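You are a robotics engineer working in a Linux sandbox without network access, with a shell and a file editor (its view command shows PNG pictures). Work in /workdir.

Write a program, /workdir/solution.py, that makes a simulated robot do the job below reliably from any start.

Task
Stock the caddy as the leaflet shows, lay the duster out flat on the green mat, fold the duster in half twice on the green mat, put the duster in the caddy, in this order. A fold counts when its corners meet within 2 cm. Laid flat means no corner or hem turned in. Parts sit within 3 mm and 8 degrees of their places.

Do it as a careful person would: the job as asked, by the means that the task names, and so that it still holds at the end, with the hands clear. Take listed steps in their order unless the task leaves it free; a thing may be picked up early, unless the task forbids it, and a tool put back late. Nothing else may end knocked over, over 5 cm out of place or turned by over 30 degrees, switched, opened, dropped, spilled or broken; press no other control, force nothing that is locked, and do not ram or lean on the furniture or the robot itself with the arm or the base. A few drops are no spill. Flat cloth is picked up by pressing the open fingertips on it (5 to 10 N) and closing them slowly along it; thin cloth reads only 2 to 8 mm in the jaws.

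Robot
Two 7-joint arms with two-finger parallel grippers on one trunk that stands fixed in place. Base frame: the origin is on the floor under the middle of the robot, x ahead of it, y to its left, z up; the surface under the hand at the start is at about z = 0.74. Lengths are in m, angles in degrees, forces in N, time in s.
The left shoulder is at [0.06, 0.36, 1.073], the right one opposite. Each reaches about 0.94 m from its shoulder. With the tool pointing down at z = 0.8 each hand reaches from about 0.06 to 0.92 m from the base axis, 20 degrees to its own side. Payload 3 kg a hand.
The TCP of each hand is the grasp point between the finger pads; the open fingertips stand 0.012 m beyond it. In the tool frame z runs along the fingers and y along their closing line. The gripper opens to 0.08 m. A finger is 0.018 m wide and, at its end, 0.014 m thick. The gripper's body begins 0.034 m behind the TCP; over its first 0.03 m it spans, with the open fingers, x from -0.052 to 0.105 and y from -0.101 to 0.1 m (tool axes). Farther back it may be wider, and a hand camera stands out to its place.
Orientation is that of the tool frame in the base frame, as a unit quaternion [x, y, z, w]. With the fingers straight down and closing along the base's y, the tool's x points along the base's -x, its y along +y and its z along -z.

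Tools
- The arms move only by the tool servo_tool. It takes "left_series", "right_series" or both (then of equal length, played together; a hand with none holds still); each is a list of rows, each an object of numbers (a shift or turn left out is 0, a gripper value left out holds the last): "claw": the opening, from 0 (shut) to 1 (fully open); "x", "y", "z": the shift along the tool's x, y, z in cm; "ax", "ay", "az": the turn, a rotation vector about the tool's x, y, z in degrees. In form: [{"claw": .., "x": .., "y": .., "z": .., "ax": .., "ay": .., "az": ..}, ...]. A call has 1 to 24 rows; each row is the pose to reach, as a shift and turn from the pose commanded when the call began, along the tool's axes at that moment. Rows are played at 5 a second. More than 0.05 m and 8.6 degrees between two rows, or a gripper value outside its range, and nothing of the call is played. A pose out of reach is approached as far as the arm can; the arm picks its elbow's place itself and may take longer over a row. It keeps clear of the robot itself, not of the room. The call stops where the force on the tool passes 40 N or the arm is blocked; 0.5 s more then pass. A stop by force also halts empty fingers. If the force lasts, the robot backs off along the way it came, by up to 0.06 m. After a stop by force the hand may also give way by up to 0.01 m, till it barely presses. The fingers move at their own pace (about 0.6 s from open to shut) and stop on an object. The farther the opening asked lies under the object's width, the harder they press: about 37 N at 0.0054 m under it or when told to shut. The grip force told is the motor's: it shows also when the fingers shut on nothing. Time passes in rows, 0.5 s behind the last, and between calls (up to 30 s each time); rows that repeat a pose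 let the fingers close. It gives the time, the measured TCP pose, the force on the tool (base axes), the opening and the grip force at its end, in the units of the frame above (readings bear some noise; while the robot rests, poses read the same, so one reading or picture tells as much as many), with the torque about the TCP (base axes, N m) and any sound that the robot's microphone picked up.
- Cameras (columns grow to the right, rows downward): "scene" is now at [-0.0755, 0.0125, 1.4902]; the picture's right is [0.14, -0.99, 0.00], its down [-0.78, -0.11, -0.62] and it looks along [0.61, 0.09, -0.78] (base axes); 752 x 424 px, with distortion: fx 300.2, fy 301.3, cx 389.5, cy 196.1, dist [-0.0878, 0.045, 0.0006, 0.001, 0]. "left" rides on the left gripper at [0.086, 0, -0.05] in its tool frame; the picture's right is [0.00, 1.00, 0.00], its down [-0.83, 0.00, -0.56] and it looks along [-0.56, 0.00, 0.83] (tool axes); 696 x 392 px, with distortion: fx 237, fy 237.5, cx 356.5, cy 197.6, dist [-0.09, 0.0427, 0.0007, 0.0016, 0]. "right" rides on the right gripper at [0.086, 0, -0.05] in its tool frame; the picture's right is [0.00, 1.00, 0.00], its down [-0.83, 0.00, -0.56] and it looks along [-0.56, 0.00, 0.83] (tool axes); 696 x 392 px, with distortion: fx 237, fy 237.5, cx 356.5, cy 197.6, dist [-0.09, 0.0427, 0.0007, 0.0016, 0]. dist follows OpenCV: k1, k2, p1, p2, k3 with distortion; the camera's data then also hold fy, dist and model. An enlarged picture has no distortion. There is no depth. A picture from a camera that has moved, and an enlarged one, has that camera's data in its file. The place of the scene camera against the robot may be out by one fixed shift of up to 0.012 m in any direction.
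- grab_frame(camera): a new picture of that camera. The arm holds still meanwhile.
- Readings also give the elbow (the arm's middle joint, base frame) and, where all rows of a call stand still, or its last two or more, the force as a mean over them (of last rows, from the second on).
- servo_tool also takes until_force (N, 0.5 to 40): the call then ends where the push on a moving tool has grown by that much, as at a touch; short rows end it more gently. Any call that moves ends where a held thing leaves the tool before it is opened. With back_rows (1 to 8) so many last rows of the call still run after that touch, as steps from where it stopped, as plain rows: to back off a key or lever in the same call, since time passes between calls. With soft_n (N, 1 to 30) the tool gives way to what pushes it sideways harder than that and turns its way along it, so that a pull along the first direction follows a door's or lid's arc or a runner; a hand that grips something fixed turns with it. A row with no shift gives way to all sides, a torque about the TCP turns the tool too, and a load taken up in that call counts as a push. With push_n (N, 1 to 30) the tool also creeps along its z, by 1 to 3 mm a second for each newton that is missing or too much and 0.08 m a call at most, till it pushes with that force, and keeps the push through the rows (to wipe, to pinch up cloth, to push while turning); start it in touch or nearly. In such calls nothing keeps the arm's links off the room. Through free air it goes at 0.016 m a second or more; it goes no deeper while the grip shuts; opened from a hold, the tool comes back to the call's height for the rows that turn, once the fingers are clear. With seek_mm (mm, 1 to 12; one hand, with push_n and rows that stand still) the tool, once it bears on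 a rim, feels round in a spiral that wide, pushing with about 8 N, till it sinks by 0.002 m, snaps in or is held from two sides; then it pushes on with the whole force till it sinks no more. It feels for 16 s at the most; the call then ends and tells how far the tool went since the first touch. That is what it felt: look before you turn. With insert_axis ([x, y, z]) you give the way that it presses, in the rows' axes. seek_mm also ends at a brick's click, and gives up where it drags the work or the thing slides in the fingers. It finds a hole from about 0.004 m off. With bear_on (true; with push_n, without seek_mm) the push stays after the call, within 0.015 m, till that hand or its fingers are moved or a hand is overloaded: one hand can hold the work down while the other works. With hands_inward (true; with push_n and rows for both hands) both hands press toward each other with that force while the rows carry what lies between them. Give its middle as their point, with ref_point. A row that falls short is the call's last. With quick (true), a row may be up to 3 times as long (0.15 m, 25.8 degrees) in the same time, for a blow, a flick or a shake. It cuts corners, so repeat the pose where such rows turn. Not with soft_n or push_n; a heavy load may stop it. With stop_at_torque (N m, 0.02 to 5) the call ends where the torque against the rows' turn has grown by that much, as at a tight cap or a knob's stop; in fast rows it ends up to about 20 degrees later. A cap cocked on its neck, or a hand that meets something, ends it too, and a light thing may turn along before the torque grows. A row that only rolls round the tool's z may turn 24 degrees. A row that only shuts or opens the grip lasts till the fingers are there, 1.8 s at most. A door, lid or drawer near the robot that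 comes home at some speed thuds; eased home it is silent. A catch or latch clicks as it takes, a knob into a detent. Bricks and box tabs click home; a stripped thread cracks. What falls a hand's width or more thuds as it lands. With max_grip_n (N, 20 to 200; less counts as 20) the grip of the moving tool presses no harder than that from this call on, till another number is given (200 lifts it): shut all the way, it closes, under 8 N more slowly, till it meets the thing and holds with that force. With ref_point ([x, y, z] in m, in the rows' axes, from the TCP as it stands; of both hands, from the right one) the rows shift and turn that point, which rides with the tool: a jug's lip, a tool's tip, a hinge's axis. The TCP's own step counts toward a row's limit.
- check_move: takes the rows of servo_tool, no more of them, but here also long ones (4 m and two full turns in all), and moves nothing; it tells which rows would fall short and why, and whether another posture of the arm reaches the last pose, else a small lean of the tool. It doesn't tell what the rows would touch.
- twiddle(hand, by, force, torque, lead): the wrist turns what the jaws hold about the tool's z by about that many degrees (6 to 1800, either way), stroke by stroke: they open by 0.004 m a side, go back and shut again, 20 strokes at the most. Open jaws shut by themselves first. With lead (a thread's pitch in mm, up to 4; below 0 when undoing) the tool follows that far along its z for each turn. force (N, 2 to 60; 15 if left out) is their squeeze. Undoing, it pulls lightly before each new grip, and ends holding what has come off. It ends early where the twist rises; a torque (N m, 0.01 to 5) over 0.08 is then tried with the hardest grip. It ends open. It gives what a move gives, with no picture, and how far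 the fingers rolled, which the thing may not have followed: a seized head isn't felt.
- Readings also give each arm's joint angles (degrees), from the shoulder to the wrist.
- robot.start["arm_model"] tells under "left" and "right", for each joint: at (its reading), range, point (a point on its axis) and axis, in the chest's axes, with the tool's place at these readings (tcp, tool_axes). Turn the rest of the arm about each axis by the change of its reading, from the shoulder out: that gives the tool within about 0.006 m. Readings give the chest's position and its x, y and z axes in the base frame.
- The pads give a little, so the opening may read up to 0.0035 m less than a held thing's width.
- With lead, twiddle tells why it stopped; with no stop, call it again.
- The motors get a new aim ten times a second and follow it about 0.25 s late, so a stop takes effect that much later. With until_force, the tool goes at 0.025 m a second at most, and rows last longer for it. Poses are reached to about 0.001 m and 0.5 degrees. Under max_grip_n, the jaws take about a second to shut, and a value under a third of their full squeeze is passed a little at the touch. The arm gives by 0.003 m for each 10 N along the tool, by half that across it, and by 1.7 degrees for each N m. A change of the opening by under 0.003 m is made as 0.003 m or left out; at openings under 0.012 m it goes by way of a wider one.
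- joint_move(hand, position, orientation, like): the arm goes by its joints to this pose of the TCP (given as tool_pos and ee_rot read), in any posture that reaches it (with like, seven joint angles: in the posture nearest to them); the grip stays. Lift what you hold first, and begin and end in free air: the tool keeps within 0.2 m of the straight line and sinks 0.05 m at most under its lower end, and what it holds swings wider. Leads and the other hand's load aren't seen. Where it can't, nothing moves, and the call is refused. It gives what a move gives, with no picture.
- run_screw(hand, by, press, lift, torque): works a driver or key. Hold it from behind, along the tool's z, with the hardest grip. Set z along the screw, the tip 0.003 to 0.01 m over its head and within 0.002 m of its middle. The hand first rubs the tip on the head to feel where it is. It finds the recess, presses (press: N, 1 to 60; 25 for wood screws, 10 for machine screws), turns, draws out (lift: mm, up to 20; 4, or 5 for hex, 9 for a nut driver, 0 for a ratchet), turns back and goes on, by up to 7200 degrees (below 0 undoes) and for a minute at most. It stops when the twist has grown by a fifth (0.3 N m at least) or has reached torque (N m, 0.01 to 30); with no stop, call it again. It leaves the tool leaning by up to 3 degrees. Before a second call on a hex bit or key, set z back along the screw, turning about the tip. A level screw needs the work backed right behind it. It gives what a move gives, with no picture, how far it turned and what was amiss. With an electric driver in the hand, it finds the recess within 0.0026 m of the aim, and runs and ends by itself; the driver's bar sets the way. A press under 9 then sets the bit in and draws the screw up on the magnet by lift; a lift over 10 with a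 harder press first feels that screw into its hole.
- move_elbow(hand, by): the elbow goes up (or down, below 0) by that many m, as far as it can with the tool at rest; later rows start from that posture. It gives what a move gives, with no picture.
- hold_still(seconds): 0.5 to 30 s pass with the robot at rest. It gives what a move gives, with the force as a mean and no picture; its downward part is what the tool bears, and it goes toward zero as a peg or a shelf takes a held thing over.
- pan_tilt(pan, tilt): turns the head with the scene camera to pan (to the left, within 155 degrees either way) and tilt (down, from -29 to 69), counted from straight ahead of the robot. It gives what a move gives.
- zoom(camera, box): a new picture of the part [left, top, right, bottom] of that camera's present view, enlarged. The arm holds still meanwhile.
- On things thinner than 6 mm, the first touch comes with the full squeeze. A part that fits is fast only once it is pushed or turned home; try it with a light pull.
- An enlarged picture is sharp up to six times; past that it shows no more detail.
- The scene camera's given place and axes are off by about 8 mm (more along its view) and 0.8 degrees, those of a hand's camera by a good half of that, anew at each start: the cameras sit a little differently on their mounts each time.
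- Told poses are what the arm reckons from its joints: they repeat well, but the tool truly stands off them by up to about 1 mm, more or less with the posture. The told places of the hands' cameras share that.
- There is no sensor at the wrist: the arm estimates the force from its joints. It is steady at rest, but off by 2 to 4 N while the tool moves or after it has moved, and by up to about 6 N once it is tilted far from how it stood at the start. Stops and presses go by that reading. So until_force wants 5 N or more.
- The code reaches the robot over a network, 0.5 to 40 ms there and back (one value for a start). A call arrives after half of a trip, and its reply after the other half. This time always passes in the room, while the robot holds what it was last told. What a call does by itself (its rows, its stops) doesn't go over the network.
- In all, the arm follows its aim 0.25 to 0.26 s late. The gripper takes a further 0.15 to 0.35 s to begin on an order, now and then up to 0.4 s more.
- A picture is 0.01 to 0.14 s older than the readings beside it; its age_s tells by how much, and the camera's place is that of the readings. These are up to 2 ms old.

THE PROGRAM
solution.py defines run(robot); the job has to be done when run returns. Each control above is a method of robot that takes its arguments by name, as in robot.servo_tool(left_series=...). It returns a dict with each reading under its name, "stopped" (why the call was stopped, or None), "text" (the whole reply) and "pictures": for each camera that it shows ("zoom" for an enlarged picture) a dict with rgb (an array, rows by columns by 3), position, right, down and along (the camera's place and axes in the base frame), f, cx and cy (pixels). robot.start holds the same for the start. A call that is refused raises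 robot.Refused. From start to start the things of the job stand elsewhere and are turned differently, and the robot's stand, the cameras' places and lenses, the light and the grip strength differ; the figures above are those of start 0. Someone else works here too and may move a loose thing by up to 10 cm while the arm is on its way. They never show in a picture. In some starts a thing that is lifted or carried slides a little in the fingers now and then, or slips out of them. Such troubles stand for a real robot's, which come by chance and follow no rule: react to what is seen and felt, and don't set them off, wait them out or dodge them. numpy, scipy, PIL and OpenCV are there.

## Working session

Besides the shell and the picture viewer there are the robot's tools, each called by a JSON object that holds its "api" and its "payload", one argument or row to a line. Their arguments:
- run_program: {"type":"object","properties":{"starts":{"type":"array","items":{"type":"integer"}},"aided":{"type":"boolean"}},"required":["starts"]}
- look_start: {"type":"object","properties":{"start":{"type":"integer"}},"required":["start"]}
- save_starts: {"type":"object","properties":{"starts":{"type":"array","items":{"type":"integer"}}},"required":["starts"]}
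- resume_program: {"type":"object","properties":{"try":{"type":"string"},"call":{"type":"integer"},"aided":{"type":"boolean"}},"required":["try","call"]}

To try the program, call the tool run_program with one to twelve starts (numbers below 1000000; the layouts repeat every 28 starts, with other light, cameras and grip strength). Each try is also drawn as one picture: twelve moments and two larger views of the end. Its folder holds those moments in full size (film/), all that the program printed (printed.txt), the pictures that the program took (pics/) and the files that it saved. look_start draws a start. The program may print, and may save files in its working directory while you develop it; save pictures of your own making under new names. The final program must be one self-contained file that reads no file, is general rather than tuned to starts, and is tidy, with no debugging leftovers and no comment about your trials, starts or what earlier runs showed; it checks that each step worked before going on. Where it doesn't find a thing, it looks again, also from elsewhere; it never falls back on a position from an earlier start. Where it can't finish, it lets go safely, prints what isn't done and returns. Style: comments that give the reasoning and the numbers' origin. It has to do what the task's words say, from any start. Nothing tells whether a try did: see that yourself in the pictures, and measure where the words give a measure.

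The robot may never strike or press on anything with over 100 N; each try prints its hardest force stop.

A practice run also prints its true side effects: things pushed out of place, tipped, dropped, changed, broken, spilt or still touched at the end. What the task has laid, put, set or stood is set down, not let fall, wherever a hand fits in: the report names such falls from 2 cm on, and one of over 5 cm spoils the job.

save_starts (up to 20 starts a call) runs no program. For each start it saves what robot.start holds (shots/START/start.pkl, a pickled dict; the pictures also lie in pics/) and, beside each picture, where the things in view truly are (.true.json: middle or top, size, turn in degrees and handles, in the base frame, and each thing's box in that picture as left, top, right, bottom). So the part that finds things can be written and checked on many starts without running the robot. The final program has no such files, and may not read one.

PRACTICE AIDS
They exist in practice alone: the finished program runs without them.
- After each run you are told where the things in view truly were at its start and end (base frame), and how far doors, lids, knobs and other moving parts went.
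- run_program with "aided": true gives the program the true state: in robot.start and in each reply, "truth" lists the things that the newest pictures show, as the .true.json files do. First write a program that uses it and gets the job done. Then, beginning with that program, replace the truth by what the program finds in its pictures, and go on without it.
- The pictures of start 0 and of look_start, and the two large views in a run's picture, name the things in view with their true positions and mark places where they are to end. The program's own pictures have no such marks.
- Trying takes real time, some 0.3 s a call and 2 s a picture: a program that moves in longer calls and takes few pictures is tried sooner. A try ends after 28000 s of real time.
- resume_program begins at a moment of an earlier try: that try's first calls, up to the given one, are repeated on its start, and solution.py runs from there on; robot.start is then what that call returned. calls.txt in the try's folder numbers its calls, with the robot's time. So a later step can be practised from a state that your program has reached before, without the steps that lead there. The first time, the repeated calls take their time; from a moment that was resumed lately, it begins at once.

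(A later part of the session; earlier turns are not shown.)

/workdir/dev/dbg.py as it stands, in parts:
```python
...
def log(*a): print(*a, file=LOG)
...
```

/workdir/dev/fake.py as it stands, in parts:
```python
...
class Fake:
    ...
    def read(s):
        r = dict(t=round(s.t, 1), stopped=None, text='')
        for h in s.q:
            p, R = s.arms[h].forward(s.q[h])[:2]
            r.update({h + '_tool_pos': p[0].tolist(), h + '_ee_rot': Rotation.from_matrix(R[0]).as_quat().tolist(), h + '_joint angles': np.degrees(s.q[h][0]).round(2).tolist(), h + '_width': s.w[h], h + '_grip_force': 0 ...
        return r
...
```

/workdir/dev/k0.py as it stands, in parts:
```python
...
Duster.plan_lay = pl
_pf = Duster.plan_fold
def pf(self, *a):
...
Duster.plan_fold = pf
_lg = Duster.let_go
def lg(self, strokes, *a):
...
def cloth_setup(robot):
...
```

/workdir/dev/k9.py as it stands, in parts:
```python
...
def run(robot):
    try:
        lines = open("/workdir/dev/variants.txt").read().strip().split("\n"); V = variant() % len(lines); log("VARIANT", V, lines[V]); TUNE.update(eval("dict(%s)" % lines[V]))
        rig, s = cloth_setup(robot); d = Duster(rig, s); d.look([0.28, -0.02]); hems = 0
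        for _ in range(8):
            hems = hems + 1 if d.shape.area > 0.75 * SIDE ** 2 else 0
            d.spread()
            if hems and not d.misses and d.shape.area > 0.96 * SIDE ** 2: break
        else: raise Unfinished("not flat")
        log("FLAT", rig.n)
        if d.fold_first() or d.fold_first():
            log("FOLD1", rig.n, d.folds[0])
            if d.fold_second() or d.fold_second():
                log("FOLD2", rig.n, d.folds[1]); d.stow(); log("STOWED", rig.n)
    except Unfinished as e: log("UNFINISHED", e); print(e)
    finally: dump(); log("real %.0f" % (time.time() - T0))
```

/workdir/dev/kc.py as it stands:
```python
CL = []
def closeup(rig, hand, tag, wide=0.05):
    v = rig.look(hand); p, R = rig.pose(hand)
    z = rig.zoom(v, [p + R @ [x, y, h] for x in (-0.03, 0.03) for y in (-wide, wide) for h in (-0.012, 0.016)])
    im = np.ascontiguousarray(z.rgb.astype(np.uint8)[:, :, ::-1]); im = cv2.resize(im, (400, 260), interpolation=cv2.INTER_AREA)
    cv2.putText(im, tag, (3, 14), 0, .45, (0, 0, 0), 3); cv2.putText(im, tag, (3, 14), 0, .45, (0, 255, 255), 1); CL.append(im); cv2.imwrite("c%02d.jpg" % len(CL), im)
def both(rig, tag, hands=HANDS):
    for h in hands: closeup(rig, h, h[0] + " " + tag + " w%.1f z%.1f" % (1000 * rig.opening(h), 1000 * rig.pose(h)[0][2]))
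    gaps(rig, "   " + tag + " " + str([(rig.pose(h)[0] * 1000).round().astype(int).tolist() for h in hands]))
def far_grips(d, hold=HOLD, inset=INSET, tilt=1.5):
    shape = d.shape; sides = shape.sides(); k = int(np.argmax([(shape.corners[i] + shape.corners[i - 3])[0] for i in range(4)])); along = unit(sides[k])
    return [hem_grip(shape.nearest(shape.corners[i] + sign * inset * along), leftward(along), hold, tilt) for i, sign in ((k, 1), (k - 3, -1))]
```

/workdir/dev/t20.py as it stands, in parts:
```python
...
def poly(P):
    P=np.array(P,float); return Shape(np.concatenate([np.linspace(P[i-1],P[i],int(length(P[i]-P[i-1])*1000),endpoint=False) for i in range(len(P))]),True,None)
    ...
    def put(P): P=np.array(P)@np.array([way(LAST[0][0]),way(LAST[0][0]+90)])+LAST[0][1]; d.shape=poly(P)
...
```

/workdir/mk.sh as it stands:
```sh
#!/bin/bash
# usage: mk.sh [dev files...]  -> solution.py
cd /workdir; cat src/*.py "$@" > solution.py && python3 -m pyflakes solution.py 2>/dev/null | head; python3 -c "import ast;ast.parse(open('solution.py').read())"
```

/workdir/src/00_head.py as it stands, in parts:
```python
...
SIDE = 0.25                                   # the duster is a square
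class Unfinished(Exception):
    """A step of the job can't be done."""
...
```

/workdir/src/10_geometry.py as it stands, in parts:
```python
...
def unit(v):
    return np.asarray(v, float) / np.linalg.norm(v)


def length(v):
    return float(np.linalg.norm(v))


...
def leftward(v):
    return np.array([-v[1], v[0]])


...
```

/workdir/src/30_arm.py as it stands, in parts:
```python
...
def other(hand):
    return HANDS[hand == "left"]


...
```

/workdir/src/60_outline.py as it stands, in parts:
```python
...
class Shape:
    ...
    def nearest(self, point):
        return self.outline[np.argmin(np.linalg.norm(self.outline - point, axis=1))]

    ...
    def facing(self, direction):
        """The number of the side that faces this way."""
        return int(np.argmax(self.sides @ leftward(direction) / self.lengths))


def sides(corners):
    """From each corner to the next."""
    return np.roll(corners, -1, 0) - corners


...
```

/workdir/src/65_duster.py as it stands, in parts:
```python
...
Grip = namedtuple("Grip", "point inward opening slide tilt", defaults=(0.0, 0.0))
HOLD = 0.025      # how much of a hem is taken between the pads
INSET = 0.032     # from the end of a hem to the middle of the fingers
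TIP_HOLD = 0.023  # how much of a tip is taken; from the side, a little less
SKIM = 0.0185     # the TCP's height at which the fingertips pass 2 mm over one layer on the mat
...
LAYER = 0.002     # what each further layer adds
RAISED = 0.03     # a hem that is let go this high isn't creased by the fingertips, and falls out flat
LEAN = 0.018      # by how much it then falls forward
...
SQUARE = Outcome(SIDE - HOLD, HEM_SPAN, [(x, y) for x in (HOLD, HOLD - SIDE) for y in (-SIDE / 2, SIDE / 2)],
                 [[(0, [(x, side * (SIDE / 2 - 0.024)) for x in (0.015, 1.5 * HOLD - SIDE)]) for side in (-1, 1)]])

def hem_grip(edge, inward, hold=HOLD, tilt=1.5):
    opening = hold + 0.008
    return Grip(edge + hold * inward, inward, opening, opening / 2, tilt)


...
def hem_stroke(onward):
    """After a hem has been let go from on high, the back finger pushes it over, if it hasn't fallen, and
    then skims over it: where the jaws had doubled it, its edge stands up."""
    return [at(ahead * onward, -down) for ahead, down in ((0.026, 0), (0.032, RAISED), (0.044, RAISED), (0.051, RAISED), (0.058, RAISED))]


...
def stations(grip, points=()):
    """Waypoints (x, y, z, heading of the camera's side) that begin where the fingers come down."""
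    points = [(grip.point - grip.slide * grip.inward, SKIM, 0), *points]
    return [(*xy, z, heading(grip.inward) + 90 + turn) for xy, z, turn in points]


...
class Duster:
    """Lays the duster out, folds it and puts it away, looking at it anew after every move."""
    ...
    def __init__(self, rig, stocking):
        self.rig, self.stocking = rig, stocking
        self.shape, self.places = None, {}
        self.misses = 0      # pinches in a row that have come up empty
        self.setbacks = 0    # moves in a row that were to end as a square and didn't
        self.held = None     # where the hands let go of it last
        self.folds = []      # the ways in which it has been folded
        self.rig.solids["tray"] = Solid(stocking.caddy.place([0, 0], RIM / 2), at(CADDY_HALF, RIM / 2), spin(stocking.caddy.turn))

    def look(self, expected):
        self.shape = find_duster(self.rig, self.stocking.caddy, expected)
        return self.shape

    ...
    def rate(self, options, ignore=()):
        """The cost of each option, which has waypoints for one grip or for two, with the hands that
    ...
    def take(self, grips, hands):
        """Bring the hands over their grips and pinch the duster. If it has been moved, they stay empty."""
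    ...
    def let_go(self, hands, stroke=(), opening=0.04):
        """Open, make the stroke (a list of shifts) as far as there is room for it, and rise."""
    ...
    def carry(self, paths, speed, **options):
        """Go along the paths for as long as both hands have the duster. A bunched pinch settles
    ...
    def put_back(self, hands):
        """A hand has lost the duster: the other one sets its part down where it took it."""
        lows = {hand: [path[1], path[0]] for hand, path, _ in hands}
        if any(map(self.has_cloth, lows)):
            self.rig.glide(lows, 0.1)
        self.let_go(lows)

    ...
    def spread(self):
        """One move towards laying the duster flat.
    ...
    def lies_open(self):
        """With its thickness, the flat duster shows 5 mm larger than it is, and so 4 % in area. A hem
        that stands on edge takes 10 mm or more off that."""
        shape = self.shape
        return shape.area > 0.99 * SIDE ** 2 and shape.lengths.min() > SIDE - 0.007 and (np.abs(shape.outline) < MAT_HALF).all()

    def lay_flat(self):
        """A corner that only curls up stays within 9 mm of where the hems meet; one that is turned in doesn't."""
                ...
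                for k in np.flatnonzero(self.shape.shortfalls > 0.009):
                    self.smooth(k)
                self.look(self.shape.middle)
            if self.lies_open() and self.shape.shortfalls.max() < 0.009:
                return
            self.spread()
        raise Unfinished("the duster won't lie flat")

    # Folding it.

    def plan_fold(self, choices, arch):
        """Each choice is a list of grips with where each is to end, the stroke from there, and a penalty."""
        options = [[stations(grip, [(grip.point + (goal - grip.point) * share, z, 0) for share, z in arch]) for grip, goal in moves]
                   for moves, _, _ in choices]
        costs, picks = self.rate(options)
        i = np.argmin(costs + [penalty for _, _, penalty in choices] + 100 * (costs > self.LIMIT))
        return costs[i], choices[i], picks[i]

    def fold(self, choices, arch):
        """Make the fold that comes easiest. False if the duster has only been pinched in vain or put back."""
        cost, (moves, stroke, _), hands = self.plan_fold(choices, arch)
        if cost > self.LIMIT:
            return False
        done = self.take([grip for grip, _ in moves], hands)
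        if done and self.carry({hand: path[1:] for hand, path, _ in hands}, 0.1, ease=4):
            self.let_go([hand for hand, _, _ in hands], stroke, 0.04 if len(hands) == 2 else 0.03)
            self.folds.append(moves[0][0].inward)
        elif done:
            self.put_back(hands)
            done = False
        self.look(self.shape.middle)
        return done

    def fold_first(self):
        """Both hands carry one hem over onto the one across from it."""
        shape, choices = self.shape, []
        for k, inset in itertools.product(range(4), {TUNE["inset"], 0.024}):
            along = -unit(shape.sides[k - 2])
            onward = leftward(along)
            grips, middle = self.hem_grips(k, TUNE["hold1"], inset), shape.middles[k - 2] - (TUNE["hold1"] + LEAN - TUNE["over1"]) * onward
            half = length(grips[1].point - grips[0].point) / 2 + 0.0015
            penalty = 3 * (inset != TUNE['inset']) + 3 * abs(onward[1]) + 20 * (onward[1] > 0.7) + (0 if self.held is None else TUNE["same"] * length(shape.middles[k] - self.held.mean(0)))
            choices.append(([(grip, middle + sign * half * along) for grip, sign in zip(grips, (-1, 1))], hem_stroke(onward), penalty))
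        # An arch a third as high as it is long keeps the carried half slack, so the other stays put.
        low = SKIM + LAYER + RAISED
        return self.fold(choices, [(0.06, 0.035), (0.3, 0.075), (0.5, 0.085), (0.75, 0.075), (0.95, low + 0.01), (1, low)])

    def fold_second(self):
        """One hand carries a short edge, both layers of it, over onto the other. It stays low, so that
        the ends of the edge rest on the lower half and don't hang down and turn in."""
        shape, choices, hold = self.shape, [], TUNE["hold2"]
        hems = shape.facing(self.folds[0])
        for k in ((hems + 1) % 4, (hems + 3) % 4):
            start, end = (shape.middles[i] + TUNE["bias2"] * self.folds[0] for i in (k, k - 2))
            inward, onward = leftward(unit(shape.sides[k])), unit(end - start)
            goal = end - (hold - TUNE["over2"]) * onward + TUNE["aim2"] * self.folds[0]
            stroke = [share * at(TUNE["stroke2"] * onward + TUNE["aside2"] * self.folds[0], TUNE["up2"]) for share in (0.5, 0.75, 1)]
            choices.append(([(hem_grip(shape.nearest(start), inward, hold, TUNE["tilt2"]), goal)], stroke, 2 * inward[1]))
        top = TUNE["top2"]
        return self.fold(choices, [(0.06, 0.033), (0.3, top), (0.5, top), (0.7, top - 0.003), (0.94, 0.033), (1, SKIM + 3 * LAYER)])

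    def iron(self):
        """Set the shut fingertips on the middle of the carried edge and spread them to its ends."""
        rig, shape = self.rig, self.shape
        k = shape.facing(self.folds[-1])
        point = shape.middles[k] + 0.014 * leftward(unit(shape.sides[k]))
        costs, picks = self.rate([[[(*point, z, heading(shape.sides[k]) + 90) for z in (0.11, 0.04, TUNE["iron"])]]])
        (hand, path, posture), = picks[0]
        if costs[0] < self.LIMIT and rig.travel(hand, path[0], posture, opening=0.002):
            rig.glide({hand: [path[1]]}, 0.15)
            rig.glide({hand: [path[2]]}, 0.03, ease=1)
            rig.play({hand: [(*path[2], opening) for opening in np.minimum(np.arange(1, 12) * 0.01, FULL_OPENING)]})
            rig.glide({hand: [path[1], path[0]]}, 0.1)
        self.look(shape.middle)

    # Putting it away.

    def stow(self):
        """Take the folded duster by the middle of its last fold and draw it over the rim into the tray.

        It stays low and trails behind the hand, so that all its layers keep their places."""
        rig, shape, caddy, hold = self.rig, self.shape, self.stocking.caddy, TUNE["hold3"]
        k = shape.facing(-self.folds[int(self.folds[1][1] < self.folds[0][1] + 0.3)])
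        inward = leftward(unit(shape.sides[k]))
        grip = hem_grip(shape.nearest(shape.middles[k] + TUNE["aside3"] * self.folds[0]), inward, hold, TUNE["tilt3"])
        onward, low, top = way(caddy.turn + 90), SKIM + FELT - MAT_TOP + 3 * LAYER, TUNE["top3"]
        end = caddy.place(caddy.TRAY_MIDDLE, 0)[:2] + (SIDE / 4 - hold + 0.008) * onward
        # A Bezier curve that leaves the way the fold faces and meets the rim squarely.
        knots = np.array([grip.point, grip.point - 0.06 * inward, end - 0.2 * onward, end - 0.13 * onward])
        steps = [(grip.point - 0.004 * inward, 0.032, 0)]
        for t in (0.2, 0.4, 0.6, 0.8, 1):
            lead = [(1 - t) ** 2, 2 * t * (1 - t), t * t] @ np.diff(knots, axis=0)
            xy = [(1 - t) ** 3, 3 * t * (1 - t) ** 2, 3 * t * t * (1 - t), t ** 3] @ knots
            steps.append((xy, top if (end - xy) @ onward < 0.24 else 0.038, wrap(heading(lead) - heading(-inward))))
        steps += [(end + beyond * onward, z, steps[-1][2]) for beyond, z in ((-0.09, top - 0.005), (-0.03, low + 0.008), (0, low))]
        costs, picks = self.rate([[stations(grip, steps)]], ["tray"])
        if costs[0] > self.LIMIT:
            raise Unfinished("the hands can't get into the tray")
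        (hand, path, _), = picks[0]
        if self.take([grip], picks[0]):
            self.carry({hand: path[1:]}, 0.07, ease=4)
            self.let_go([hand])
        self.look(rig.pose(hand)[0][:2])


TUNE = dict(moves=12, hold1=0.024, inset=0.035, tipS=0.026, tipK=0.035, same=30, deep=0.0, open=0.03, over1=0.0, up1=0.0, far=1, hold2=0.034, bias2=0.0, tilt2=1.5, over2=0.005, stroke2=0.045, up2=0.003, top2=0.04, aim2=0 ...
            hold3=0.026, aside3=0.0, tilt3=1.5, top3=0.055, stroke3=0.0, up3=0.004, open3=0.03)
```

```bash
cd /workdir; cat src/60_outline.py src/40_table.py; cat dev/variants.txt; cat dev/t20.py
```

```text
# ------------------------------------------------------------------------ seeing the duster

def on_table(points, margin=0.0):
    xy = np.asarray(points)[..., :2]
    return ((xy > TABLE[0] + margin) & (xy < TABLE[1] - margin)).all(-1)


def orange(view, points, caddy):
    """Which of the points show the duster's colour, and which show at all.

    The limit lies halfway between the duster and the mat or table. Wood is nearer to it in hue, so
    the test is stricter on the caddy's walls and on the benches."""
    shades, seen = view.colours(points, view.shades)
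    red, green, blue = np.moveaxis(shades, -1, 0)
    wood = ~on_table(points) | caddy.walls(points, 0.012)
    return seen & (red - green > np.where(wood, 0.47, 0.22)) & (green - blue > np.where(wood, 0.3, 0.08)), seen


# A pointed place of the outline, the way from it into the cloth, and the chance that it is a corner.
Tip = namedtuple("Tip", "point inward chance")


class Shape:
    """The duster as seen from above: its outline, counter-clockwise and with a point every
    millimetre, and the tightest box round it."""

    def __init__(self, outline, whole, view):
        ring = outline if cv2.contourArea(outline.astype(np.float32), True) > 0 else outline[::-1]
        ring = ndimage.gaussian_filter1d(ring, 0.8, axis=0, mode="wrap")
        marks = np.cumsum(np.linalg.norm(ring - np.roll(ring, 1, 0), axis=1))
        self.outline = np.stack([np.interp(np.arange(0, marks[-1], 0.001), marks, ring[:, i], period=marks[-1]) for i in (0, 1)], 1)
        self.whole, self.view = whole, view
        points = self.outline.astype(np.float32) * 1000
        moments = cv2.moments(points)
        self.area = moments["m00"] / 1e6
        self.middle = np.array([moments["m10"], moments["m01"]]) / moments["m00"] / 1000
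        box = cv2.boxPoints(cv2.minAreaRect(points)).astype(float) / 1000
        self.box = np.array(sorted(box, key=lambda corner: heading(corner - box.mean(0))))
        self.corners = self.frame()
        self.sides = sides(self.corners)
        self.middles = self.corners + self.sides / 2
        self.lengths = np.linalg.norm(self.sides, axis=1)
        self.shortfalls = np.array([length(corner - self.nearest(corner)) for corner in self.corners])

    def nearest(self, point):
        return self.outline[np.argmin(np.linalg.norm(self.outline - point, axis=1))]

    def point(self, index):
        return self.outline[index % len(self.outline)]

    def bends(self, reach):
        """By how much the outline turns left at each point, over `reach` mm either way."""
        a, b = self.outline - np.roll(self.outline, reach, 0), np.roll(self.outline, -reach, 0) - self.outline
        return np.degrees(np.arctan2(a[:, 0] * b[:, 1] - a[:, 1] * b[:, 0], (a * b).sum(1)))

    def signs(self, index, held):
        """What speaks for a corner of the duster at this point of the outline."""
        point = self.point(index)
        trailing = lately_held = 0.0
        if held is not None:
            chord = held[-1] - held[0]
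            share = np.clip((self.outline - held[0]) @ chord / (chord @ chord + 1e-9), 0, 1)
            depths = np.linalg.norm(self.outline - held[0] - share[:, None] * chord, axis=1)
            trailing = math.exp((depths[index] - depths.max()) / 0.025)
            lately_held = math.exp(-np.linalg.norm(held - point, axis=1).min() / 0.04)
        far = np.clip((np.linalg.norm(self.outline - point, axis=1).max() - 0.28) / 0.05, 0, 1)
        square = math.exp(-sum(((self.bends(reach)[index] - 88) / 30) ** 2 for reach in (8, 25)) / 2)
        return np.array([1, trailing, lately_held, far, square])

    def tips(self, held):
        bends, tips = self.bends(12), []
        for index in np.flatnonzero((bends > 35) & (bends == ndimage.maximum_filter1d(bends, 25, mode="wrap"))):
            inward = leftward(unit(self.point(index + 22) - self.point(index - 22)))
            tips.append(Tip(self.point(index), inward, 1 / (1 + math.exp(-self.signs(index, held) @ [-2.2, 3.2, 3.0, 1.5, 1.5]))))
        return tips

    def frame(self):
        """Where the straight lines along the four sides meet: the corners as they would lie if none
        of them curled."""
        normals, offsets = [], []
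        for corner, side in zip(self.box, sides(self.box)):
            along, inward = (self.outline - corner) @ unit(side), (self.outline - corner) @ leftward(unit(side))
            middle = (np.abs(along / length(side) - 0.5) < 0.33) & (inward < 0.04)
            slope, start = np.polyfit(along[middle], inward[middle], 1) if middle.sum() > 20 else (0, 0)
            normals.append(leftward(unit(side)) - slope * unit(side))
            offsets.append(normals[-1] @ corner + start)
        return np.array([np.linalg.lstsq([normals[i - 1], normals[i]], [offsets[i - 1], offsets[i]], rcond=None)[0] for i in range(4)])

    def facing(self, direction):
        """The number of the side that faces this way."""
        return int(np.argmax(self.sides @ leftward(direction) / self.lengths))


def sides(corners):
    """From each corner to the next."""
    return np.roll(corners, -1, 0) - corners


def shape_in(view, caddy, middle, half, step):
    """The largest orange patch within `half` of this place, if it is large enough to be the duster."""
    grid = level_grid(middle, half, MAT_TOP + 0.002, step)
    mask, seen = orange(view, grid, caddy)
    patch = next(blobs(ndimage.binary_opening(mask, iterations=2)), None)
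    if patch is None or patch.sum() * step ** 2 < 0.004:
        return None
    patch = ndimage.binary_dilation(patch, iterations=3, mask=mask)   # gives the corners their tips back
    outline = max(cv2.findContours(patch.astype(np.uint8), cv2.RETR_EXTERNAL, cv2.CHAIN_APPROX_NONE)[0], key=len)[:, 0]
    whole = not (patch & ~ndimage.binary_erosion(seen, iterations=2)).any()
    return Shape(grid[outline[:, 1], outline[:, 0], :2], whole, view)


def find_duster(rig, caddy, expected):
    """Look straight down on the duster: where it is expected, and else all over the table."""
    places = [expected, [0.12, 0], [0.3, 0], [0, 0.3], [0, -0.15], [0.2, 0.3]]
    for _ in range(9):
        if not places:
            break
        view = look_from(rig, HANDS, at(places.pop(0), 0), 0.42, opening=FULL_OPENING)
        shape = shape_in(view, caddy, [0.12, 0.1], [0.36, 0.5], 0.003)
        if shape and shape.whole:
            low, high = shape.outline.min(0) - 0.02, shape.outline.max(0) + 0.02
            enlarged = rig.zoom(view, [at(point + 0.02 * unit(point - shape.middle), 0) for point in shape.outline[::5]])
            return shape_in(enlarged, caddy, (low + high) / 2, (high - low) / 2, 0.001) or shape
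        if shape:
            places.insert(0, shape.middle)
    raise Unfinished("the duster can't be found")

# --------------------------------------------------------------------------------- the table

def mat_in(view):
    """Middle and heading of the mat in a picture of the room, or None."""
    step = 0.004
    grid = level_grid([0.5, 0], [0.55, 0.9], MAT_TOP, step)
    rgb, seen = view.colours(grid)
    green = ndimage.binary_opening(seen & (greenness(rgb) > 0.1 * rgb.sum(-1)), iterations=2)
    for blob in itertools.islice(blobs(green), 3):
        corners = cv2.boxPoints(cv2.minAreaRect(grid[blob][:, :2].astype(np.float32))).astype(float)
        sides = corners[1] - corners[0], corners[2] - corners[1]
        if all(0.28 < length(side) < 0.38 for side in sides) and blob.sum() * step ** 2 > 0.06:
            # Of the mat's four headings, the table's x is the one that points away from the robot.
            middle = corners.mean(0)
            return middle, heading(middle) + wrap(heading(sides[0]) - heading(middle), 90)
    return None


def find_table(rig):
    """Set the table's frame roughly, from the head's camera."""
    found = mat_in(rig.view("scene", rig.robot.start["pictures"]["scene"]))
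    for pan in (0, 30, -30, 60, -60):
        if found:
            break
        for hand in HANDS:
            rig.park(hand)
        rig.call("pan_tilt", pan=pan, tilt=52)
        found = mat_in(rig.look("scene"))
    if not found:
        raise Unfinished("the green mat is nowhere to be seen")
    rig.shift_frame(at(found[0], 0), found[1])
    keep_out(rig)


def keep_out(rig):
    """Behind the table stands the wall, and the benches to either side carry other people's work
    and leaflets; on the right it is an amplifier, low at its near corner. Until the caddy's half of
    the table has been looked at, it counts as full up to the height of the tallest part."""
    rig.solids.update({"wall": block([0.47, 0.6], [-1.5, 1.5], 1.5),
                       "chassis": block([0.106, 0.47], [-1.5, -0.225], 0.05),
                       "valves": block([0.09, 0.47], [-1.5, -0.29], 0.16),
                       "transformer": block([0.18, 0.47], [-1.5, -0.23], 0.13),
                       "right leaflet": block([0.29, 0.47], [-1.5, -0.2], 0.275),
                       "left bench": block([-0.2, 0.47], [0.56, 1.5], 0.05),
                       "left leaflet": block([0.25, 0.47], [0.56, 1.5], 0.275),
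                       "leaflet": block([0.185, 0.47], [0.05, 0.53], 0.275),
                       "unseen": block([-0.2, 0.47], [0.18, 0.56], 0.1)})


def mat_edges(view, reach):
    """Points of the mat's outline that show in the view, each with its side's outward normal."""
    normals = np.repeat([[1.0, 0, 0], [0, 1, 0], [-1, 0, 0], [0, -1, 0]], 20, 0)
    along = np.cross(UP, normals) * np.tile(np.linspace(-0.92, 0.92, 20), 4)[:, None]
    points = (normals + along) * at(MAT_HALF, 0) + MAT_TOP * UP
    offsets = edge_offsets(view, points, normals, reach, greenness, 20)
    found = np.isfinite(offsets)
    return (points + normals * offsets[:, None])[found], normals[found]


def fit_mount(views, mount, reach, move_mat):
    """The camera's shift and turn, and the mat's, that best line up the mat's edges in all views."""
    sights = []
    for view in views:
        points, normals = mat_edges(view, reach)
        sights.append((view, (points - view.position) @ view.axes, normals))
    # Expected errors: the camera's as told; the mat's as left by the head's camera.
    spread = np.r_[[0.005] * 3, [0.01] * 3, [0.02, 0.02, 2.0] if move_mat else [3e-4, 3e-4, 0.05]]

    def misses(x):
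        out = []
        for view, rays, normals in sights:
            origin = view.position + view.axes @ x[:3] - at(x[6:8], 0)
            rays = rays @ (view.axes @ Rotation.from_rotvec(x[3:6]).as_matrix()).T
            points = (origin + rays * ((MAT_TOP - origin[2]) / rays[:, 2:])) @ spin(x[8])
            out.append((points * normals).sum(1) - np.abs(normals[:, :2]) @ MAT_HALF)
        return np.concatenate(out)

    x = least_squares(lambda x: np.r_[soften(misses(x) / (reach / 6)), (x + np.r_[mount, 0, 0, 0]) / spread],
                      np.zeros(9), x_scale=spread).x
    return x, np.abs(misses(x))


def calibrate(rig, hand, move_mat):
    """Find how a hand's camera really sits, from views of the mat with the wrist rolled widely.

    The told place is out by some 5 mm, which is more than the play of the parts in their holes."""
    for far in (0.36, 0.32, 0.40):
        # Far views tell the camera's turn; near ones, of one corner from both sides, tell its shift.
        tours = [[vantage([0, -0.06, 0], far, side - roll, 0), vantage(corner, 0.18, side - roll, 0), vantage([0, 0, 0], far, side, 15),
                  vantage(corner, 0.18, side + roll, 0), vantage([0, 0.12, 0], far, side + roll, 0)]
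                 for side in range(0, 360, 20) for roll in (-75, 75) for corner in ([-0.13, -0.14, 0], [0.13, 0.14, 0], [-0.13, 0.14, 0])]
        cost, q = rig.weigh(hand, tours)
        best = np.argmin(cost + rig.effort(hand, q[:, 0]))
        views = []
        for pose, posture in zip(tours[best], q[best]):
            rig.travel(hand, pose, posture, opening=FULL_OPENING)
            views.append(rig.look(hand))
        for reach in (0.04, 0.015, 0.006, 0.005):
            x, misses = fit_mount(views, rig.mounts[hand], reach, move_mat)
            rig.mounts[hand] = rig.mounts[hand] + x[:6]
            if move_mat:
                rig.shift_frame(at(x[6:8], 0), x[8])
            views = [rig.view(hand, view.picture) for view in views]
        if len(misses) > 110 and np.median(misses) < 0.001:
            # The table is lighter than the mat by these factors, whatever the camera's colour cast.
            rgb, seen = views[2].colours(level_grid([0, 0], MAT_HALF, MAT_TOP, 0.01))
            rig.greys[hand] = np.median(rgb[seen & (greenness(rgb) > 20)], 0) * [1.75, 1.27, 1.56]
            return [rig.view(hand, view.picture) for view in views]
    raise Unfinished("the %s camera can't be lined up with the mat" % hand)

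057_start0|d.open_way=-np.array([.989,-.15]); f2(d, hold=0.034, h=0.025, top=0.05, opening=0.04, stroke=((0.026,0.025),(0.032,0),(0.068,0)))
057_start0|d.open_way=-np.array([.989,-.15]); f2(d, side=1, hold=0.03, h=0.025, top=0.05, opening=0.04, stroke=((0.026,0.025),(0.032,-0.002),(0.068,-0.002)))
057_start0|d.open_way=-np.array([.989,-.15]); f2(d, hold=0.034, bias=-0.016, h=0.025, top=0.05, opening=0.05, stroke=((0.026,0.025),))
exec(open('/workdir/dev/t21.py').read().split("if __name__")[0])
LEAF={0:(.278,-2),2:(.236,-5),8:(.222,-3),7:(.264,-1),14:(.266,0),15:(.28,-3),23:(.262,-1),4:(.276,-1),22:(.236,-3),19:(.23,4),1:(.238,3),3:(.248,0)}
def poly(P):
    P=np.array(P,float); return Shape(np.concatenate([np.linspace(P[i-1],P[i],int(length(P[i]-P[i-1])*1000),endpoint=False) for i in range(len(P))]),True,None)
def setup2(n):
    F,rig,s=setup(n); x,t=LEAF[n]; axes=spin(t)@spin(20,[0,1,0])
    rig.solids['leaflet']=Solid([x,0.29,0]+axes@[0.03,0,0.142],[0.03,0.24,0.145],axes); return F,rig,s
S.closeup=lambda *a: None; S.gaps=lambda *a: None
for n in map(int,sys.argv[1:]):
    F,rig,s=setup2(n); d=Duster(rig,s)
    d.look=lambda e: None; d.unmoved=lambda *a: True; d.has_cloth=lambda h: True
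    _c=d.plan_lay; LAST=[None]; rig.n=0; os.chdir('/tmp')
    if hasattr(S,'LAST'): S.LAST.update(im=np.zeros((300,300,3),np.uint8),K=np.random.rand(4,3))
    def ch(g,o,sp):
        t=time.time(); r=_c(g,o,sp); LAST[0]=r[1] or LAST[0]
        print('   plan',o.hang,'cost %.1f'%r[0],r[1] and (r[1][0],r[1][2].round(3).tolist(),round(float(r[1][3]),1)),[(h,(path[0][0][:2]*1000).round().tolist(),round(heading(path[0][1][:,0])),(path[-1][0][:2]*1000).round().tolist()) for h,path,q in r[2] or []],'%.1fs'%(time.time()-t)); return r
    d.plan_lay=ch; print(n)
    _f=d.plan_fold
    def pf(*a):
        r=_f(*a); print('   fold cost %.1f'%r[0],[(h,(path[0][0][:2]*1000).round().tolist(),round(heading(path[0][1][:,0])),(path[-1][0][:2]*1000).round().tolist()) for h,path,q in r[2]]); return r
    d.plan_fold=pf
    def put(P): P=np.array(P)@np.array([way(LAST[0][0]),way(LAST[0][0]+90)])+LAST[0][1]; d.shape=poly(P)
    def half():
        C=d.shape.corners; f=d.folds[-1]; d.shape=poly(C+np.maximum(0,(d.shape.middle-C)@f)[:,None]*f)
    try:
        SQ=np.array(SQUARE.outline)[[0,1,3,2]]
        d.shape=poly([[.2,-.02],[.25,-.1],[.38,-.08],[.33,.04]]); d.spread()
        put([(0.023, 0), (-0.1,0.03),(-0.25, 0.07), (-0.325, 0), (-0.26, -0.06)]); d.spread()
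        put([(0,-.175),(0,.175),(-.175,0)]); d.spread()
        put(SQ); d.spread(); put(SQ); print('  sq',d.lies_open()); d.fold_first()
        half(); d.fold_second(); half(); _r=d.rate; d.rate=lambda *a:(lambda r:(print('   stow',r[0].round(1)),r)[1])(_r(*a)); d.stow(); print('  t',F.t,F.short[:5])
    except (Unfinished,IndexError) as e: print(repr(e),F.short[-6:],rig.pose("right")[0],rig.pose("left")[0])
```

```bash
cd /workdir; cp -r src src_bak_065; python3 - <<'EOF'
import re
p='src/65_duster.py'; s=open(p).read()
a=s.index("    # Folding it."); b=s.index("    # Putting it away.")
new='''    # Folding it.

    def fold(self, choices, pause, stroke):
        """Make the fold that comes easiest. Each choice has grips with their waypoints, the way its
        crease is to face, and a penalty. The hands rest before the waypoint `pause`.
        False if the arms can't do it."""
        costs, picks = self.rate([[stations(grip, steps) for grip, steps in moves] for moves, _, _ in choices])
        best = np.argmin(costs + [penalty for _, _, penalty in choices] + 100 * (costs > self.LIMIT))
        (moves, crease, _), hands = choices[best], picks[best]
        if costs[best] > self.LIMIT:
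            return False
        if self.take([grip for grip, _ in moves], hands):
            paths = {hand: path for hand, path, _ in hands}
            if self.carry({hand: path[1:pause] for hand, path in paths.items()}, 0.1, ease=4, rest=4):
                if pause:
                    self.carry({hand: path[pause:] for hand, path in paths.items()}, 0.08, ease=3)
                self.let_go(paths, hem_stroke(crease) if stroke else [])
                self.creases.append(crease)
            else:
                self.put_back(hands)
        self.look(self.shape.middle)
        return True

    def from_hem(self, point):
        """How far the point is from the hem that was held last, whose corners tend to curl up."""
        return 0.0 if self.held is None else length(point - self.held.mean(0))

    def fold_first(self):
        """Both hands pinch up the middle line, so that the halves hang level with each other, and lay
        them down together. The half that lay ahead ends underneath."""
        shape, choices, opening = self.shape, [], 0.044
        ahead = SIDE / 4 - opening / 2
        # As in laying it out: (distance before the end, height), first dragging and then with slack.
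        steps = [(ahead, 0.05), (0.1, 0.14), (0.15, 0.145), (0.15, 0.135), (0.125, 0.115), (0.05, 0.08), (0.03, 0.06), (LEAN, SKIM + RAISED)]
        for k in range(4):
            a, b = shape.middles[k - 1], shape.middles[k - 3]
            line, moves = unit(b - a), []
            onward = -leftward(line)
            for end, inward in ((a, line), (b, -line)):
                grip = Grip(end + 1.5 * MESH * inward, onward, opening)
                moves.append((grip, [(grip.point + (ahead - before) * onward - 0.001 * inward, z, 0) for before, z in steps]))
            choices.append((moves, onward, -TUNE["same"] * self.from_hem(shape.middles[k])))
        return self.fold(choices, 4, True)

    def fold_second(self):
        """One hand carries a short edge, both layers of it, over onto the other. It stays low, so that
        the ends of the edge rest on the lower half and don't hang down and turn in, and lets go
        early, so that the edge falls out flat."""
        shape, choices, hold, early = self.shape, [], TUNE["hold2"], 0.025
        crease, low = shape.facing(self.creases[0]), SKIM + 3 * LAYER
        arch = [(0.06, 0.033), (0.3, 0.05), (0.5, 0.05), (0.7, low + early), (0.94, low + early + 0.003), (1, low + early)]
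        for k in ((crease + 1) % 4, (crease + 3) % 4):
            start, end = (shape.middles[i] + TUNE["bias2"] * self.creases[0] for i in (k, k - 2))
            onward = unit(end - start)
            grip = hem_grip(shape.nearest(start), leftward(unit(shape.sides[k])), hold)
            goal = end - (hold - TUNE["over2"] + 0.6 * early) * onward
            choices.append(([(grip, [(grip.point + (goal - grip.point) * share, z, 0) for share, z in arch])], -onward,
                            2 * onward[1] - TUNE["same"] * self.from_hem(start)))
        return self.fold(choices, None, False)

'''
s=s[:a]+new+s[b:]
s=s.replace("self.folds = []      # the ways in which it has been folded","self.creases = []    # the ways in which its folded edges face")
s=s.replace("k = shape.facing(-self.folds[int(self.folds[1][1] < self.folds[0][1] + 0.3)])","k = shape.facing(self.creases[int(self.creases[1][1] > self.creases[0][1] - 0.3)])")
s=s.replace('shape.middles[k] + TUNE["aside3"] * self.folds[0])','shape.middles[k])')
s=s.replace("INSET = 0.032     # from the end of a hem to the middle of the fingers\n","MESH = 0.0156\n")
s=s.replace('''[[(0, [(x, side * (SIDE / 2 - 0.024)) for x in (0.015, 1.5 * HOLD - SIDE)]) for side in (-1, 1)]])''',
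'''[[(0, [(x, side * (SIDE / 2 - 0.024)) for x in (0.015, HOLD - SIDE / 2, 1.5 * HOLD - SIDE)]) for side in (-1, 1)]])''')
s=re.sub(r'TUNE = dict\(.*', 'TUNE = dict(moves=12, inset=0.035, same=20, deep=0.0, hold2=0.034, bias2=0.0, over2=0.005, hold3=0.034, tilt3=1.5, top3=0.055)\n', s, flags=re.S)
open(p,'w').write(s)
EOF
cat dev/t21.py | head -70; cat dev/sum.py
```

```text
exec(open('/workdir/dev/offline.py').read())
import time, fake
def setup(n):
    F=fake.Fake(n,S); rig=Rig(F); rig.set_frame(*truth_frame(n)); keep_out(rig); rig.solids.pop('unseen')
    s=Stocking(rig,'left'); s.seated=list(PARTS); s.set_caddy(Caddy([0.01,0.306],0)); return F,rig,s
if __name__=='__main__':
  for n in map(int,sys.argv[1:]):
    F,rig,s=setup(n); print('layout',n,[rig.arms[h].shoulder.round(2) for h in HANDS])
    xs=np.arange(-0.16,0.25,0.04); ys=np.arange(0.16,-0.17,-0.04)
    for z in (0.0175,0.30):
      for side in (90,0):
        print(' z',z,'side',side,'(closing along %s)'%('x' if side==90 else 'y'),' left | right ; cols x',xs.round(2))
        for y in ys:
            row=''
            for h in HANDS:
                c=np.min([rig.weigh(h,[[(np.array([x,y,z]),downward(side+f))] for x in xs],0.04)[0] for f in (0,180)],0)
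                row+=' '.join('%3d'%min(99,v) for v in c)+'   | '
            print('  y %5.2f '%y,row)
import sys,glob,re
# one line per op
for f in sorted(glob.glob('/workdir/runs/%s_start*/log.txt'%sys.argv[1]),key=lambda f:int(re.search(r'start(\d+)',f)[1])):
    out=[]; op=''
    for l in open(f):
        if m:=re.search(r'plan \d span.* (KITE|TRI|SQUARE)',l): op=m[1][0]
        if 'plan fold' in l: op='F'
        if m:=re.search(r'take (True|False) (.*)',l): op+=('' if m[1]=='True' else '-miss')+('j' if any(e[3]>5 for e in eval(m[2])) else '')
        if 'smooth' in l: op='sm'
        if m:=re.search(r'LOOK area (\S+).*sides \[(.*?)\] short \[(.*?)\]',l):
            a=float(m[1]); out.append('%s %.2f'%(op,a)+(' L%d s%s'%(min(map(float,m[2].split())),','.join(x[:-1] for x in m[3].split())) if a>0.9 else '')); op=''
        if m:=re.search(r'truth open (\S+)',l): out[-1]+=' (%s)'%m[1][1:] if float(m[1])>0.85 else ''
        if re.match('FLAT|FOLD|IRON|STOW|UNF',l): out.append(l.split()[0])
    print(re.search(r'start(\d+)',f)[1],':',' | '.join(out))
```

```bash
cd /workdir; python3 - <<'EOF'
p='dev/k0.py'; s=open(p).read()
a=s.index("_pf = Duster.plan_fold"); b=s.index("_lg = Duster.let_go")
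s=s[:a]+'''_pf = Duster.fold
def pf(self, choices, *a):
    costs = self.rate([[stations(grip, steps) for grip, steps in moves] for moves, _, _ in choices])[0]
    log("        plan fold", [(c[1].round(1).tolist(), round(float(k), 1), round(float(c[2]), 1)) for c, k in zip(choices, costs)]); return _pf(self, choices, *a)
Duster.fold = pf
'''+s[b:]
open(p,'w').write(s)
p='dev/k9.py'; s=open(p).read()
a=s.index("        rig, s = cloth_setup"); b=s.index("    except Unfinished")
s=s[:a]+'''        rig, s = cloth_setup(robot); d = Duster(rig, s); d.look([0.28, -0.02])
        d.lay_flat()
        log("FLAT", rig.n)
        for n, f in enumerate((d.fold_first, d.fold_second)):
            for _ in range(2):
                if len(d.creases) == n: f()
            if len(d.creases) == n: raise Unfinished("no fold")
            log("FOLD%d" % (n + 1), rig.n, d.creases[-1])
        d.stow(); log("STOWED", rig.n)
'''+s[b:]
open(p,'w').write(s)
p='dev/t20.py'; s=open(p).read()
a=s.index("    _f=d.plan_fold"); b=s.index("    def put(P)")
s=s[:a]+'''    _f=d.fold
    def pf(choices,*a):
        costs = d.rate([[stations(grip, steps) for grip, steps in moves] for moves, _, _ in choices])[0]
        print("   fold", [(c[1].round(1).tolist(), round(float(k), 1), round(float(c[2]), 1)) for c, k in zip(choices, costs)]); return _f(choices,*a)
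    d.fold=pf
'''+s[b:]
s=s.replace("f=d.folds[-1]; d.shape=poly(C+np.maximum(0,(d.shape.middle-C)@f)[:,None]*f)","f=-d.creases[-1]; d.shape=poly(C+np.maximum(0,(d.shape.middle-C)@f)[:,None]*f-(SIDE/4*f if len(d.creases)==1 else 0))")
s=s.replace("put(SQ); d.spread(); put(SQ); print","put(SQ); print")
open(p,'w').write(s)
EOF
./mk.sh; head -20 dev/offline.py; (timeout 550 python3 dev/t20.py 4 23 2 > /tmp/a.txt 2>&1 &  timeout 550 python3 dev/t20.py 0 14 7 > /tmp/b.txt 2>&1; wait); cat /tmp/a.txt /tmp/b.txt
```

```text
import sys,pickle,os; sys.path[:0]=['/workdir','/workdir/dev']
os.chdir('/tmp'); import solution as S; os.chdir('/workdir')
import numpy as np, cv2
from solution import *
def truth_frame(n):
    import json,glob
    for f in glob.glob('/workdir/shots/%d/pics/*.true.json'%(n%28)):
        for t in json.load(open(f))['things']:
            if t['name']=='green mat': return np.array(t['top'])-[0,0,0.002], spin(t['yaw']-90)
def load(run): return pickle.load(open('/workdir/runs/%s/views.pkl'%run,'rb'))
def mkview(d,frame=None,mount=None,grey=None):
    o,A=frame or (d['origin'],d['axes']); p=d['picture']
    pos=A.T@(p['position']-o); ax=A.T@np.stack([p[k] for k in('right','down','along')],1)
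    if d['camera'] in HANDS:
        m=d['mounts'][d['camera']] if mount is None else mount
        pos,ax=pos+ax@m[:3],ax@Rotation.from_rotvec(m[3:]).as_matrix()
    return View(d['camera'],p,pos,ax,np.array(grey if grey is not None else d.get('grey',[135.,142,145])),d['last'].get(d['camera']+'_width',0))
def bgr(v): return np.ascontiguousarray(np.clip(v.rgb if hasattr(v,'rgb') else v,0,255).astype(np.uint8)[:,:,::-1])
def dots(im,v,P,col=(0,0,255),r=1,k=1):
    for u in v.pixels(np.reshape(P,(-1,3)))[0]:
4
   plan 0.33 cost 0.0 (150, [0.0, 0.0], 0.0) [('right', [208.0, -22.0], -108, [-130.0, 75.0])] 2.7s
   plan 0.19 cost 0.0 (285, [0.0, 0.0], 5.0) [('left', [-142.0, 83.0], 63, [-126.0, -124.0]), ('right', [145.0, -84.0], -120, [171.0, -45.0])] 4.9s
   plan 0.225 cost 3.5 (258, [0.0, 0.009], 12.4) [('left', [-21.0, 77.0], -164, [-123.0, -49.0]), ('right', [184.0, -38.0], -96, [89.0, -94.0])] 6.5s
  sq True
   fold [([-0.2, -1.0], 3.3, -0.9), ([1.0, -0.2], 1032.1, -3.0), ([0.2, 1.0], 10.3, -4.1), ([-1.0, 0.2], 362.1, -3.0)]
   fold [([1.0, -0.2], 0.0, -2.6), ([-1.0, 0.2], 0.0, -3.4)]
   stow [2.2]
  t 209.89999999999748 []
23
   plan 0.33 cost 0.0 (225, [0.0, 0.0], 0.1) [('left', [208.0, -22.0], -108, [-106.0, -106.0])] 2.5s
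   plan 0.19 cost 5.8 (135, [0.06, -0.04], 1.4) [('right', [-117.0, -116.0], -42, [-111.0, -87.0]), ('left', [118.0, 118.0], 135, [107.0, 131.0])] 4.5s
   plan 0.225 cost 4.3 (180, [0.027, -0.036], 11.1) [('right', [116.0, -96.0], -134, [-55.0, -145.0]), ('left', [126.0, 129.0], -65, [-55.0, 73.0])] 6.5s
  sq True
   fold [([-0.0, -1.0], 66.0, -3.0), ([1.0, -0.0], 4.4, -4.1), ([0.0, 1.0], 5.3, -3.0), ([-1.0, 0.0], 0.0, -0.9)]
   fold [([-0.0, -1.0], 0.0, -1.0), ([0.0, 1.0], 0.0, -5.0)]
   stow [2.1]
  t 216.89999999999714 [(126.7, 'left', 0.005), (126.9, 'left', 0.015), (127.1, 'left', 0.025), (127.8, 'left', 0.009), (128.0, 'left', 0.027)]
2
   plan 0.33 cost 0.0 (45, [0.0, 0.0], 0.1) [('right', [208.0, -22.0], -108, [106.0, 106.0])] 2.2s
   plan 0.19 cost 1.1 (45, [0.02, -0.04], 1.9) [('left', [117.0, 116.0], 138, [-27.0, 131.0]), ('right', [-118.0, -118.0], 135, [191.0, -87.0])] 4.2s
   plan 0.225 cost 10.0 (78, [0.0, -0.009], 3.5) [('left', [-36.0, -96.0], 136, [-89.0, 94.0]), ('right', [198.0, -99.0], -110, [123.0, 49.0])] 6.3s
   plan 0.225 cost 4.1 (78, [0.0, -0.009], 3.5) [('right', [-36.0, -96.0], 136, [123.0, 49.0]), ('left', [-39.0, 138.0], 24, [-89.0, 94.0])] 4.0s
  sq True
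   fold [([-0.2, -1.0], 2.1, -4.1), ([1.0, -0.2], 2.7, -3.0), ([0.2, 1.0], 2.2, -0.9), ([-1.0, 0.2], 0.1, -3.0)]
   fold [([-0.2, -1.0], 0.0, -2.2), ([0.2, 1.0], 0.1, -2.8)]
   stow [2.3]
  t 231.79999999999634 []
0
   plan 0.33 cost 0.0 (150, [0.0, 0.0], 0.0) [('right', [208.0, -22.0], -108, [-130.0, 75.0])] 2.7s
   plan 0.19 cost 0.0 (60, [0.0, -0.02], 0.3) [('left', [-142.0, 83.0], 63, [-89.0, 133.0]), ('right', [145.0, -84.0], -120, [177.0, -21.0])] 5.0s
   plan 0.225 cost 2.0 (168, [0.0, 0.009], 1.4) [('right', [-40.0, -89.0], 151, [-103.0, -80.0]), ('left', [187.0, -31.0], 85, [-58.0, 132.0])] 6.4s
  sq True
   fold [([-0.2, -1.0], 2.4, -3.0), ([1.0, -0.2], 0.1, -4.1), ([0.2, 1.0], 4.9, -3.0), ([-1.0, 0.2], 0.1, -0.9)]
   fold [([0.2, 1.0], 0.1, -4.9), ([-0.2, -1.0], 0.0, -1.0)]
   stow [2.3]
  t 209.6999999999974 []
14
   plan 0.33 cost 0.0 (150, [0.06, 0.0], 0.6) [('left', [208.0, -22.0], -108, [-70.0, 75.0])] 2.6s
   plan 0.19 cost 0.3 (60, [0.0, -0.02], 2.5) [('left', [-82.0, 83.0], 63, [-89.0, 133.0]), ('right', [205.0, -84.0], -120, [177.0, -21.0])] 4.6s
   plan 0.225 cost 5.5 (180, [0.018, 0.009], 2.1) [('right', [-40.0, -89.0], 151, [-64.0, -100.0]), ('left', [187.0, -31.0], 85, [-64.0, 118.0])] 6.2s
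  sq True
   fold [([-0.0, -1.0], 70.1, -3.0), ([1.0, 0.0], 0.1, -4.1), ([0.0, 1.0], 10.5, -3.0), ([-1.0, -0.0], 0.1, -0.9)]
   fold [([0.0, 1.0], 0.1, -5.0), ([-0.0, -1.0], 0.0, -1.0)]
   stow [2.3]
  t 199.9999999999979 []
7
   plan 0.33 cost 0.0 (150, [0.0, 0.0], 0.0) [('right', [208.0, -22.0], -108, [-130.0, 75.0])] 2.4s
   plan 0.19 cost 0.0 (60, [0.0, -0.02], 0.2) [('left', [-142.0, 83.0], 63, [-89.0, 133.0]), ('right', [145.0, -84.0], -120, [177.0, -21.0])] 4.5s
   plan 0.225 cost 2.0 (168, [0.0, 0.009], 1.4) [('right', [-40.0, -89.0], 151, [-103.0, -80.0]), ('left', [187.0, -31.0], 85, [-58.0, 132.0])] 6.2s
  sq True
   fold [([-0.2, -1.0], 3.5, -3.0), ([1.0, -0.2], 0.1, -4.1), ([0.2, 1.0], 5.7, -3.0), ([-1.0, 0.2], 0.1, -0.9)]
   fold [([0.2, 1.0], 0.1, -4.9), ([-0.2, -1.0], 0.0, -1.0)]
   stow [2.3]
  t 209.1999999999974 []
```

```bash
cd /workdir; python3 dev/sum.py 057; python3 dev/sum.py 055
```

```text
0 :  0.33 | K-missj 0.33 | K-missj 0.34 | K 0.67 | T 0.56 | S 1.03 L253 s1,11,1,6 (.99) | S 1.04 L252 s5,1,4,5 (.0) | FLAT | F 0.53 | FOLD1 | F 0.26 | FOLD2 | j 0.29 | STOWED
1 :  0.32 | K 0.48 | T 0.46 | S 0.44 | S 0.86 | S 1.01 L250 s5,8,1,12 (.95) | FLAT | Fj 0.51 | FOLD1 | F 0.26 | FOLD2 | j 0.26 | STOWED
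2 :  0.29 | K 0.38 | T-missj 0.36 | T 0.49 | S 0.90 | S 0.96 L239 s3,12,9,3 (.92) | FLAT | F 0.51 | FOLD1 | F 0.26 | FOLD2 | j 0.27 | STOWED
5 :  0.34 | K 0.53 | Tj 0.53 | S-missj 0.52 | S 1.04 L253 s5,5,5,6 (.98) | S 1.04 L251 s4,6,4,4 (.0) | FLAT | F 0.52 | FOLD1 | F 0.28 | FOLD2 |  0.28 | STOWED
7 :  0.34 | K 0.48 | T 0.49 | S 0.36 | Sj 0.40 | K 0.48 | T 0.56 | S 0.89 | Sj 1.02 L247 s5,2,16,2 (.97) | FLAT | F 0.52 | FOLD1 | F 0.26 | FOLD2 | j 0.27 | STOWED
9 :  0.34 | K 0.41 | S 0.48 | S 0.76 | S 1.02 L251 s8,3,6,5 (.97) | FLAT | F 0.50 | FOLD1 | F 0.26 | FOLD2 | j 0.27 | STOWED
11 :  0.35 | K 0.56 | T-missj 0.56 | T 0.56 | S 1.02 L250 s2,5,1,10 (.97) | S 1.03 L252 s4,4,10,2 (.98) | FLAT | F 0.51 | FOLD1 | Fj 0.27 | FOLD2 | j 0.27 | STOWED
14 :  0.38 | K 0.55 | T 0.52 | S-missj 0.53 | S 1.02 L250 s6,4,8,4 (.97) | S 1.03 L252 s4,2,4,5 (.98) | FLAT | Fj 0.52 | FOLD1 | Fj 0.27 | FOLD2 | j 0.26 | STOWED
15 :  0.30 | Kj 0.44 | Tj 0.46 | S 0.38 | S 0.37 | K 0.40 | T 0.48 | S 0.37 | S 0.81 | UNFINISHED
20 :  0.34 | K 0.55 | T 0.49 | S-missj 0.47 | S 1.02 L249 s8,1,2,2 (.96) | S 0.99 L240 s5,5,1,32 (.93) | FLAT | Fj 0.46 | FOLD1 | F 0.24 | FOLD2 |  0.25 | STOWED
22 :  0.28 | Kj 0.48 | T 0.56 | S 1.04 L253 s3,6,4,3 (.99) | S 0.40 | S 0.34 | S 0.96 L236 s8,4,6,5 (.91) | S 1.00 L242 s4,4,0,8 (.94) | FLAT | F-missj 1.02 L248 s3,5,1,6 (.96) | F 0.50 | FOLD1 | F 0.27 | FOLD2 | j 0.27 | STOWED
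23 :  0.30 | Kj 0.50 | T 0.51 | K 0.50 | T 0.51 | S-missj 0.49 | Sj 0.47 | S 0.48 | K 0.43 | UNFINISHED
14 :  1.02 L246 s6,7,12,2 (.97)
```

```bash
cd /workdir; python3 - <<'EOF'
p='src/65_duster.py'; s=open(p).read()
s=s.replace("return shape.area > 0.99 * SIDE ** 2 and shape.lengths.min() > SIDE - 0.007","return shape.area > 1.005 * SIDE ** 2 and shape.lengths.min() > SIDE - 0.006")
open(p,'w').write(s)
EOF
echo "moves=12" > dev/variants.txt; rm -rf ctr/*; ./mk.sh dev/dbg.py dev/k0.py dev/kc.py dev/k9.py
```

```text
(no output)
```

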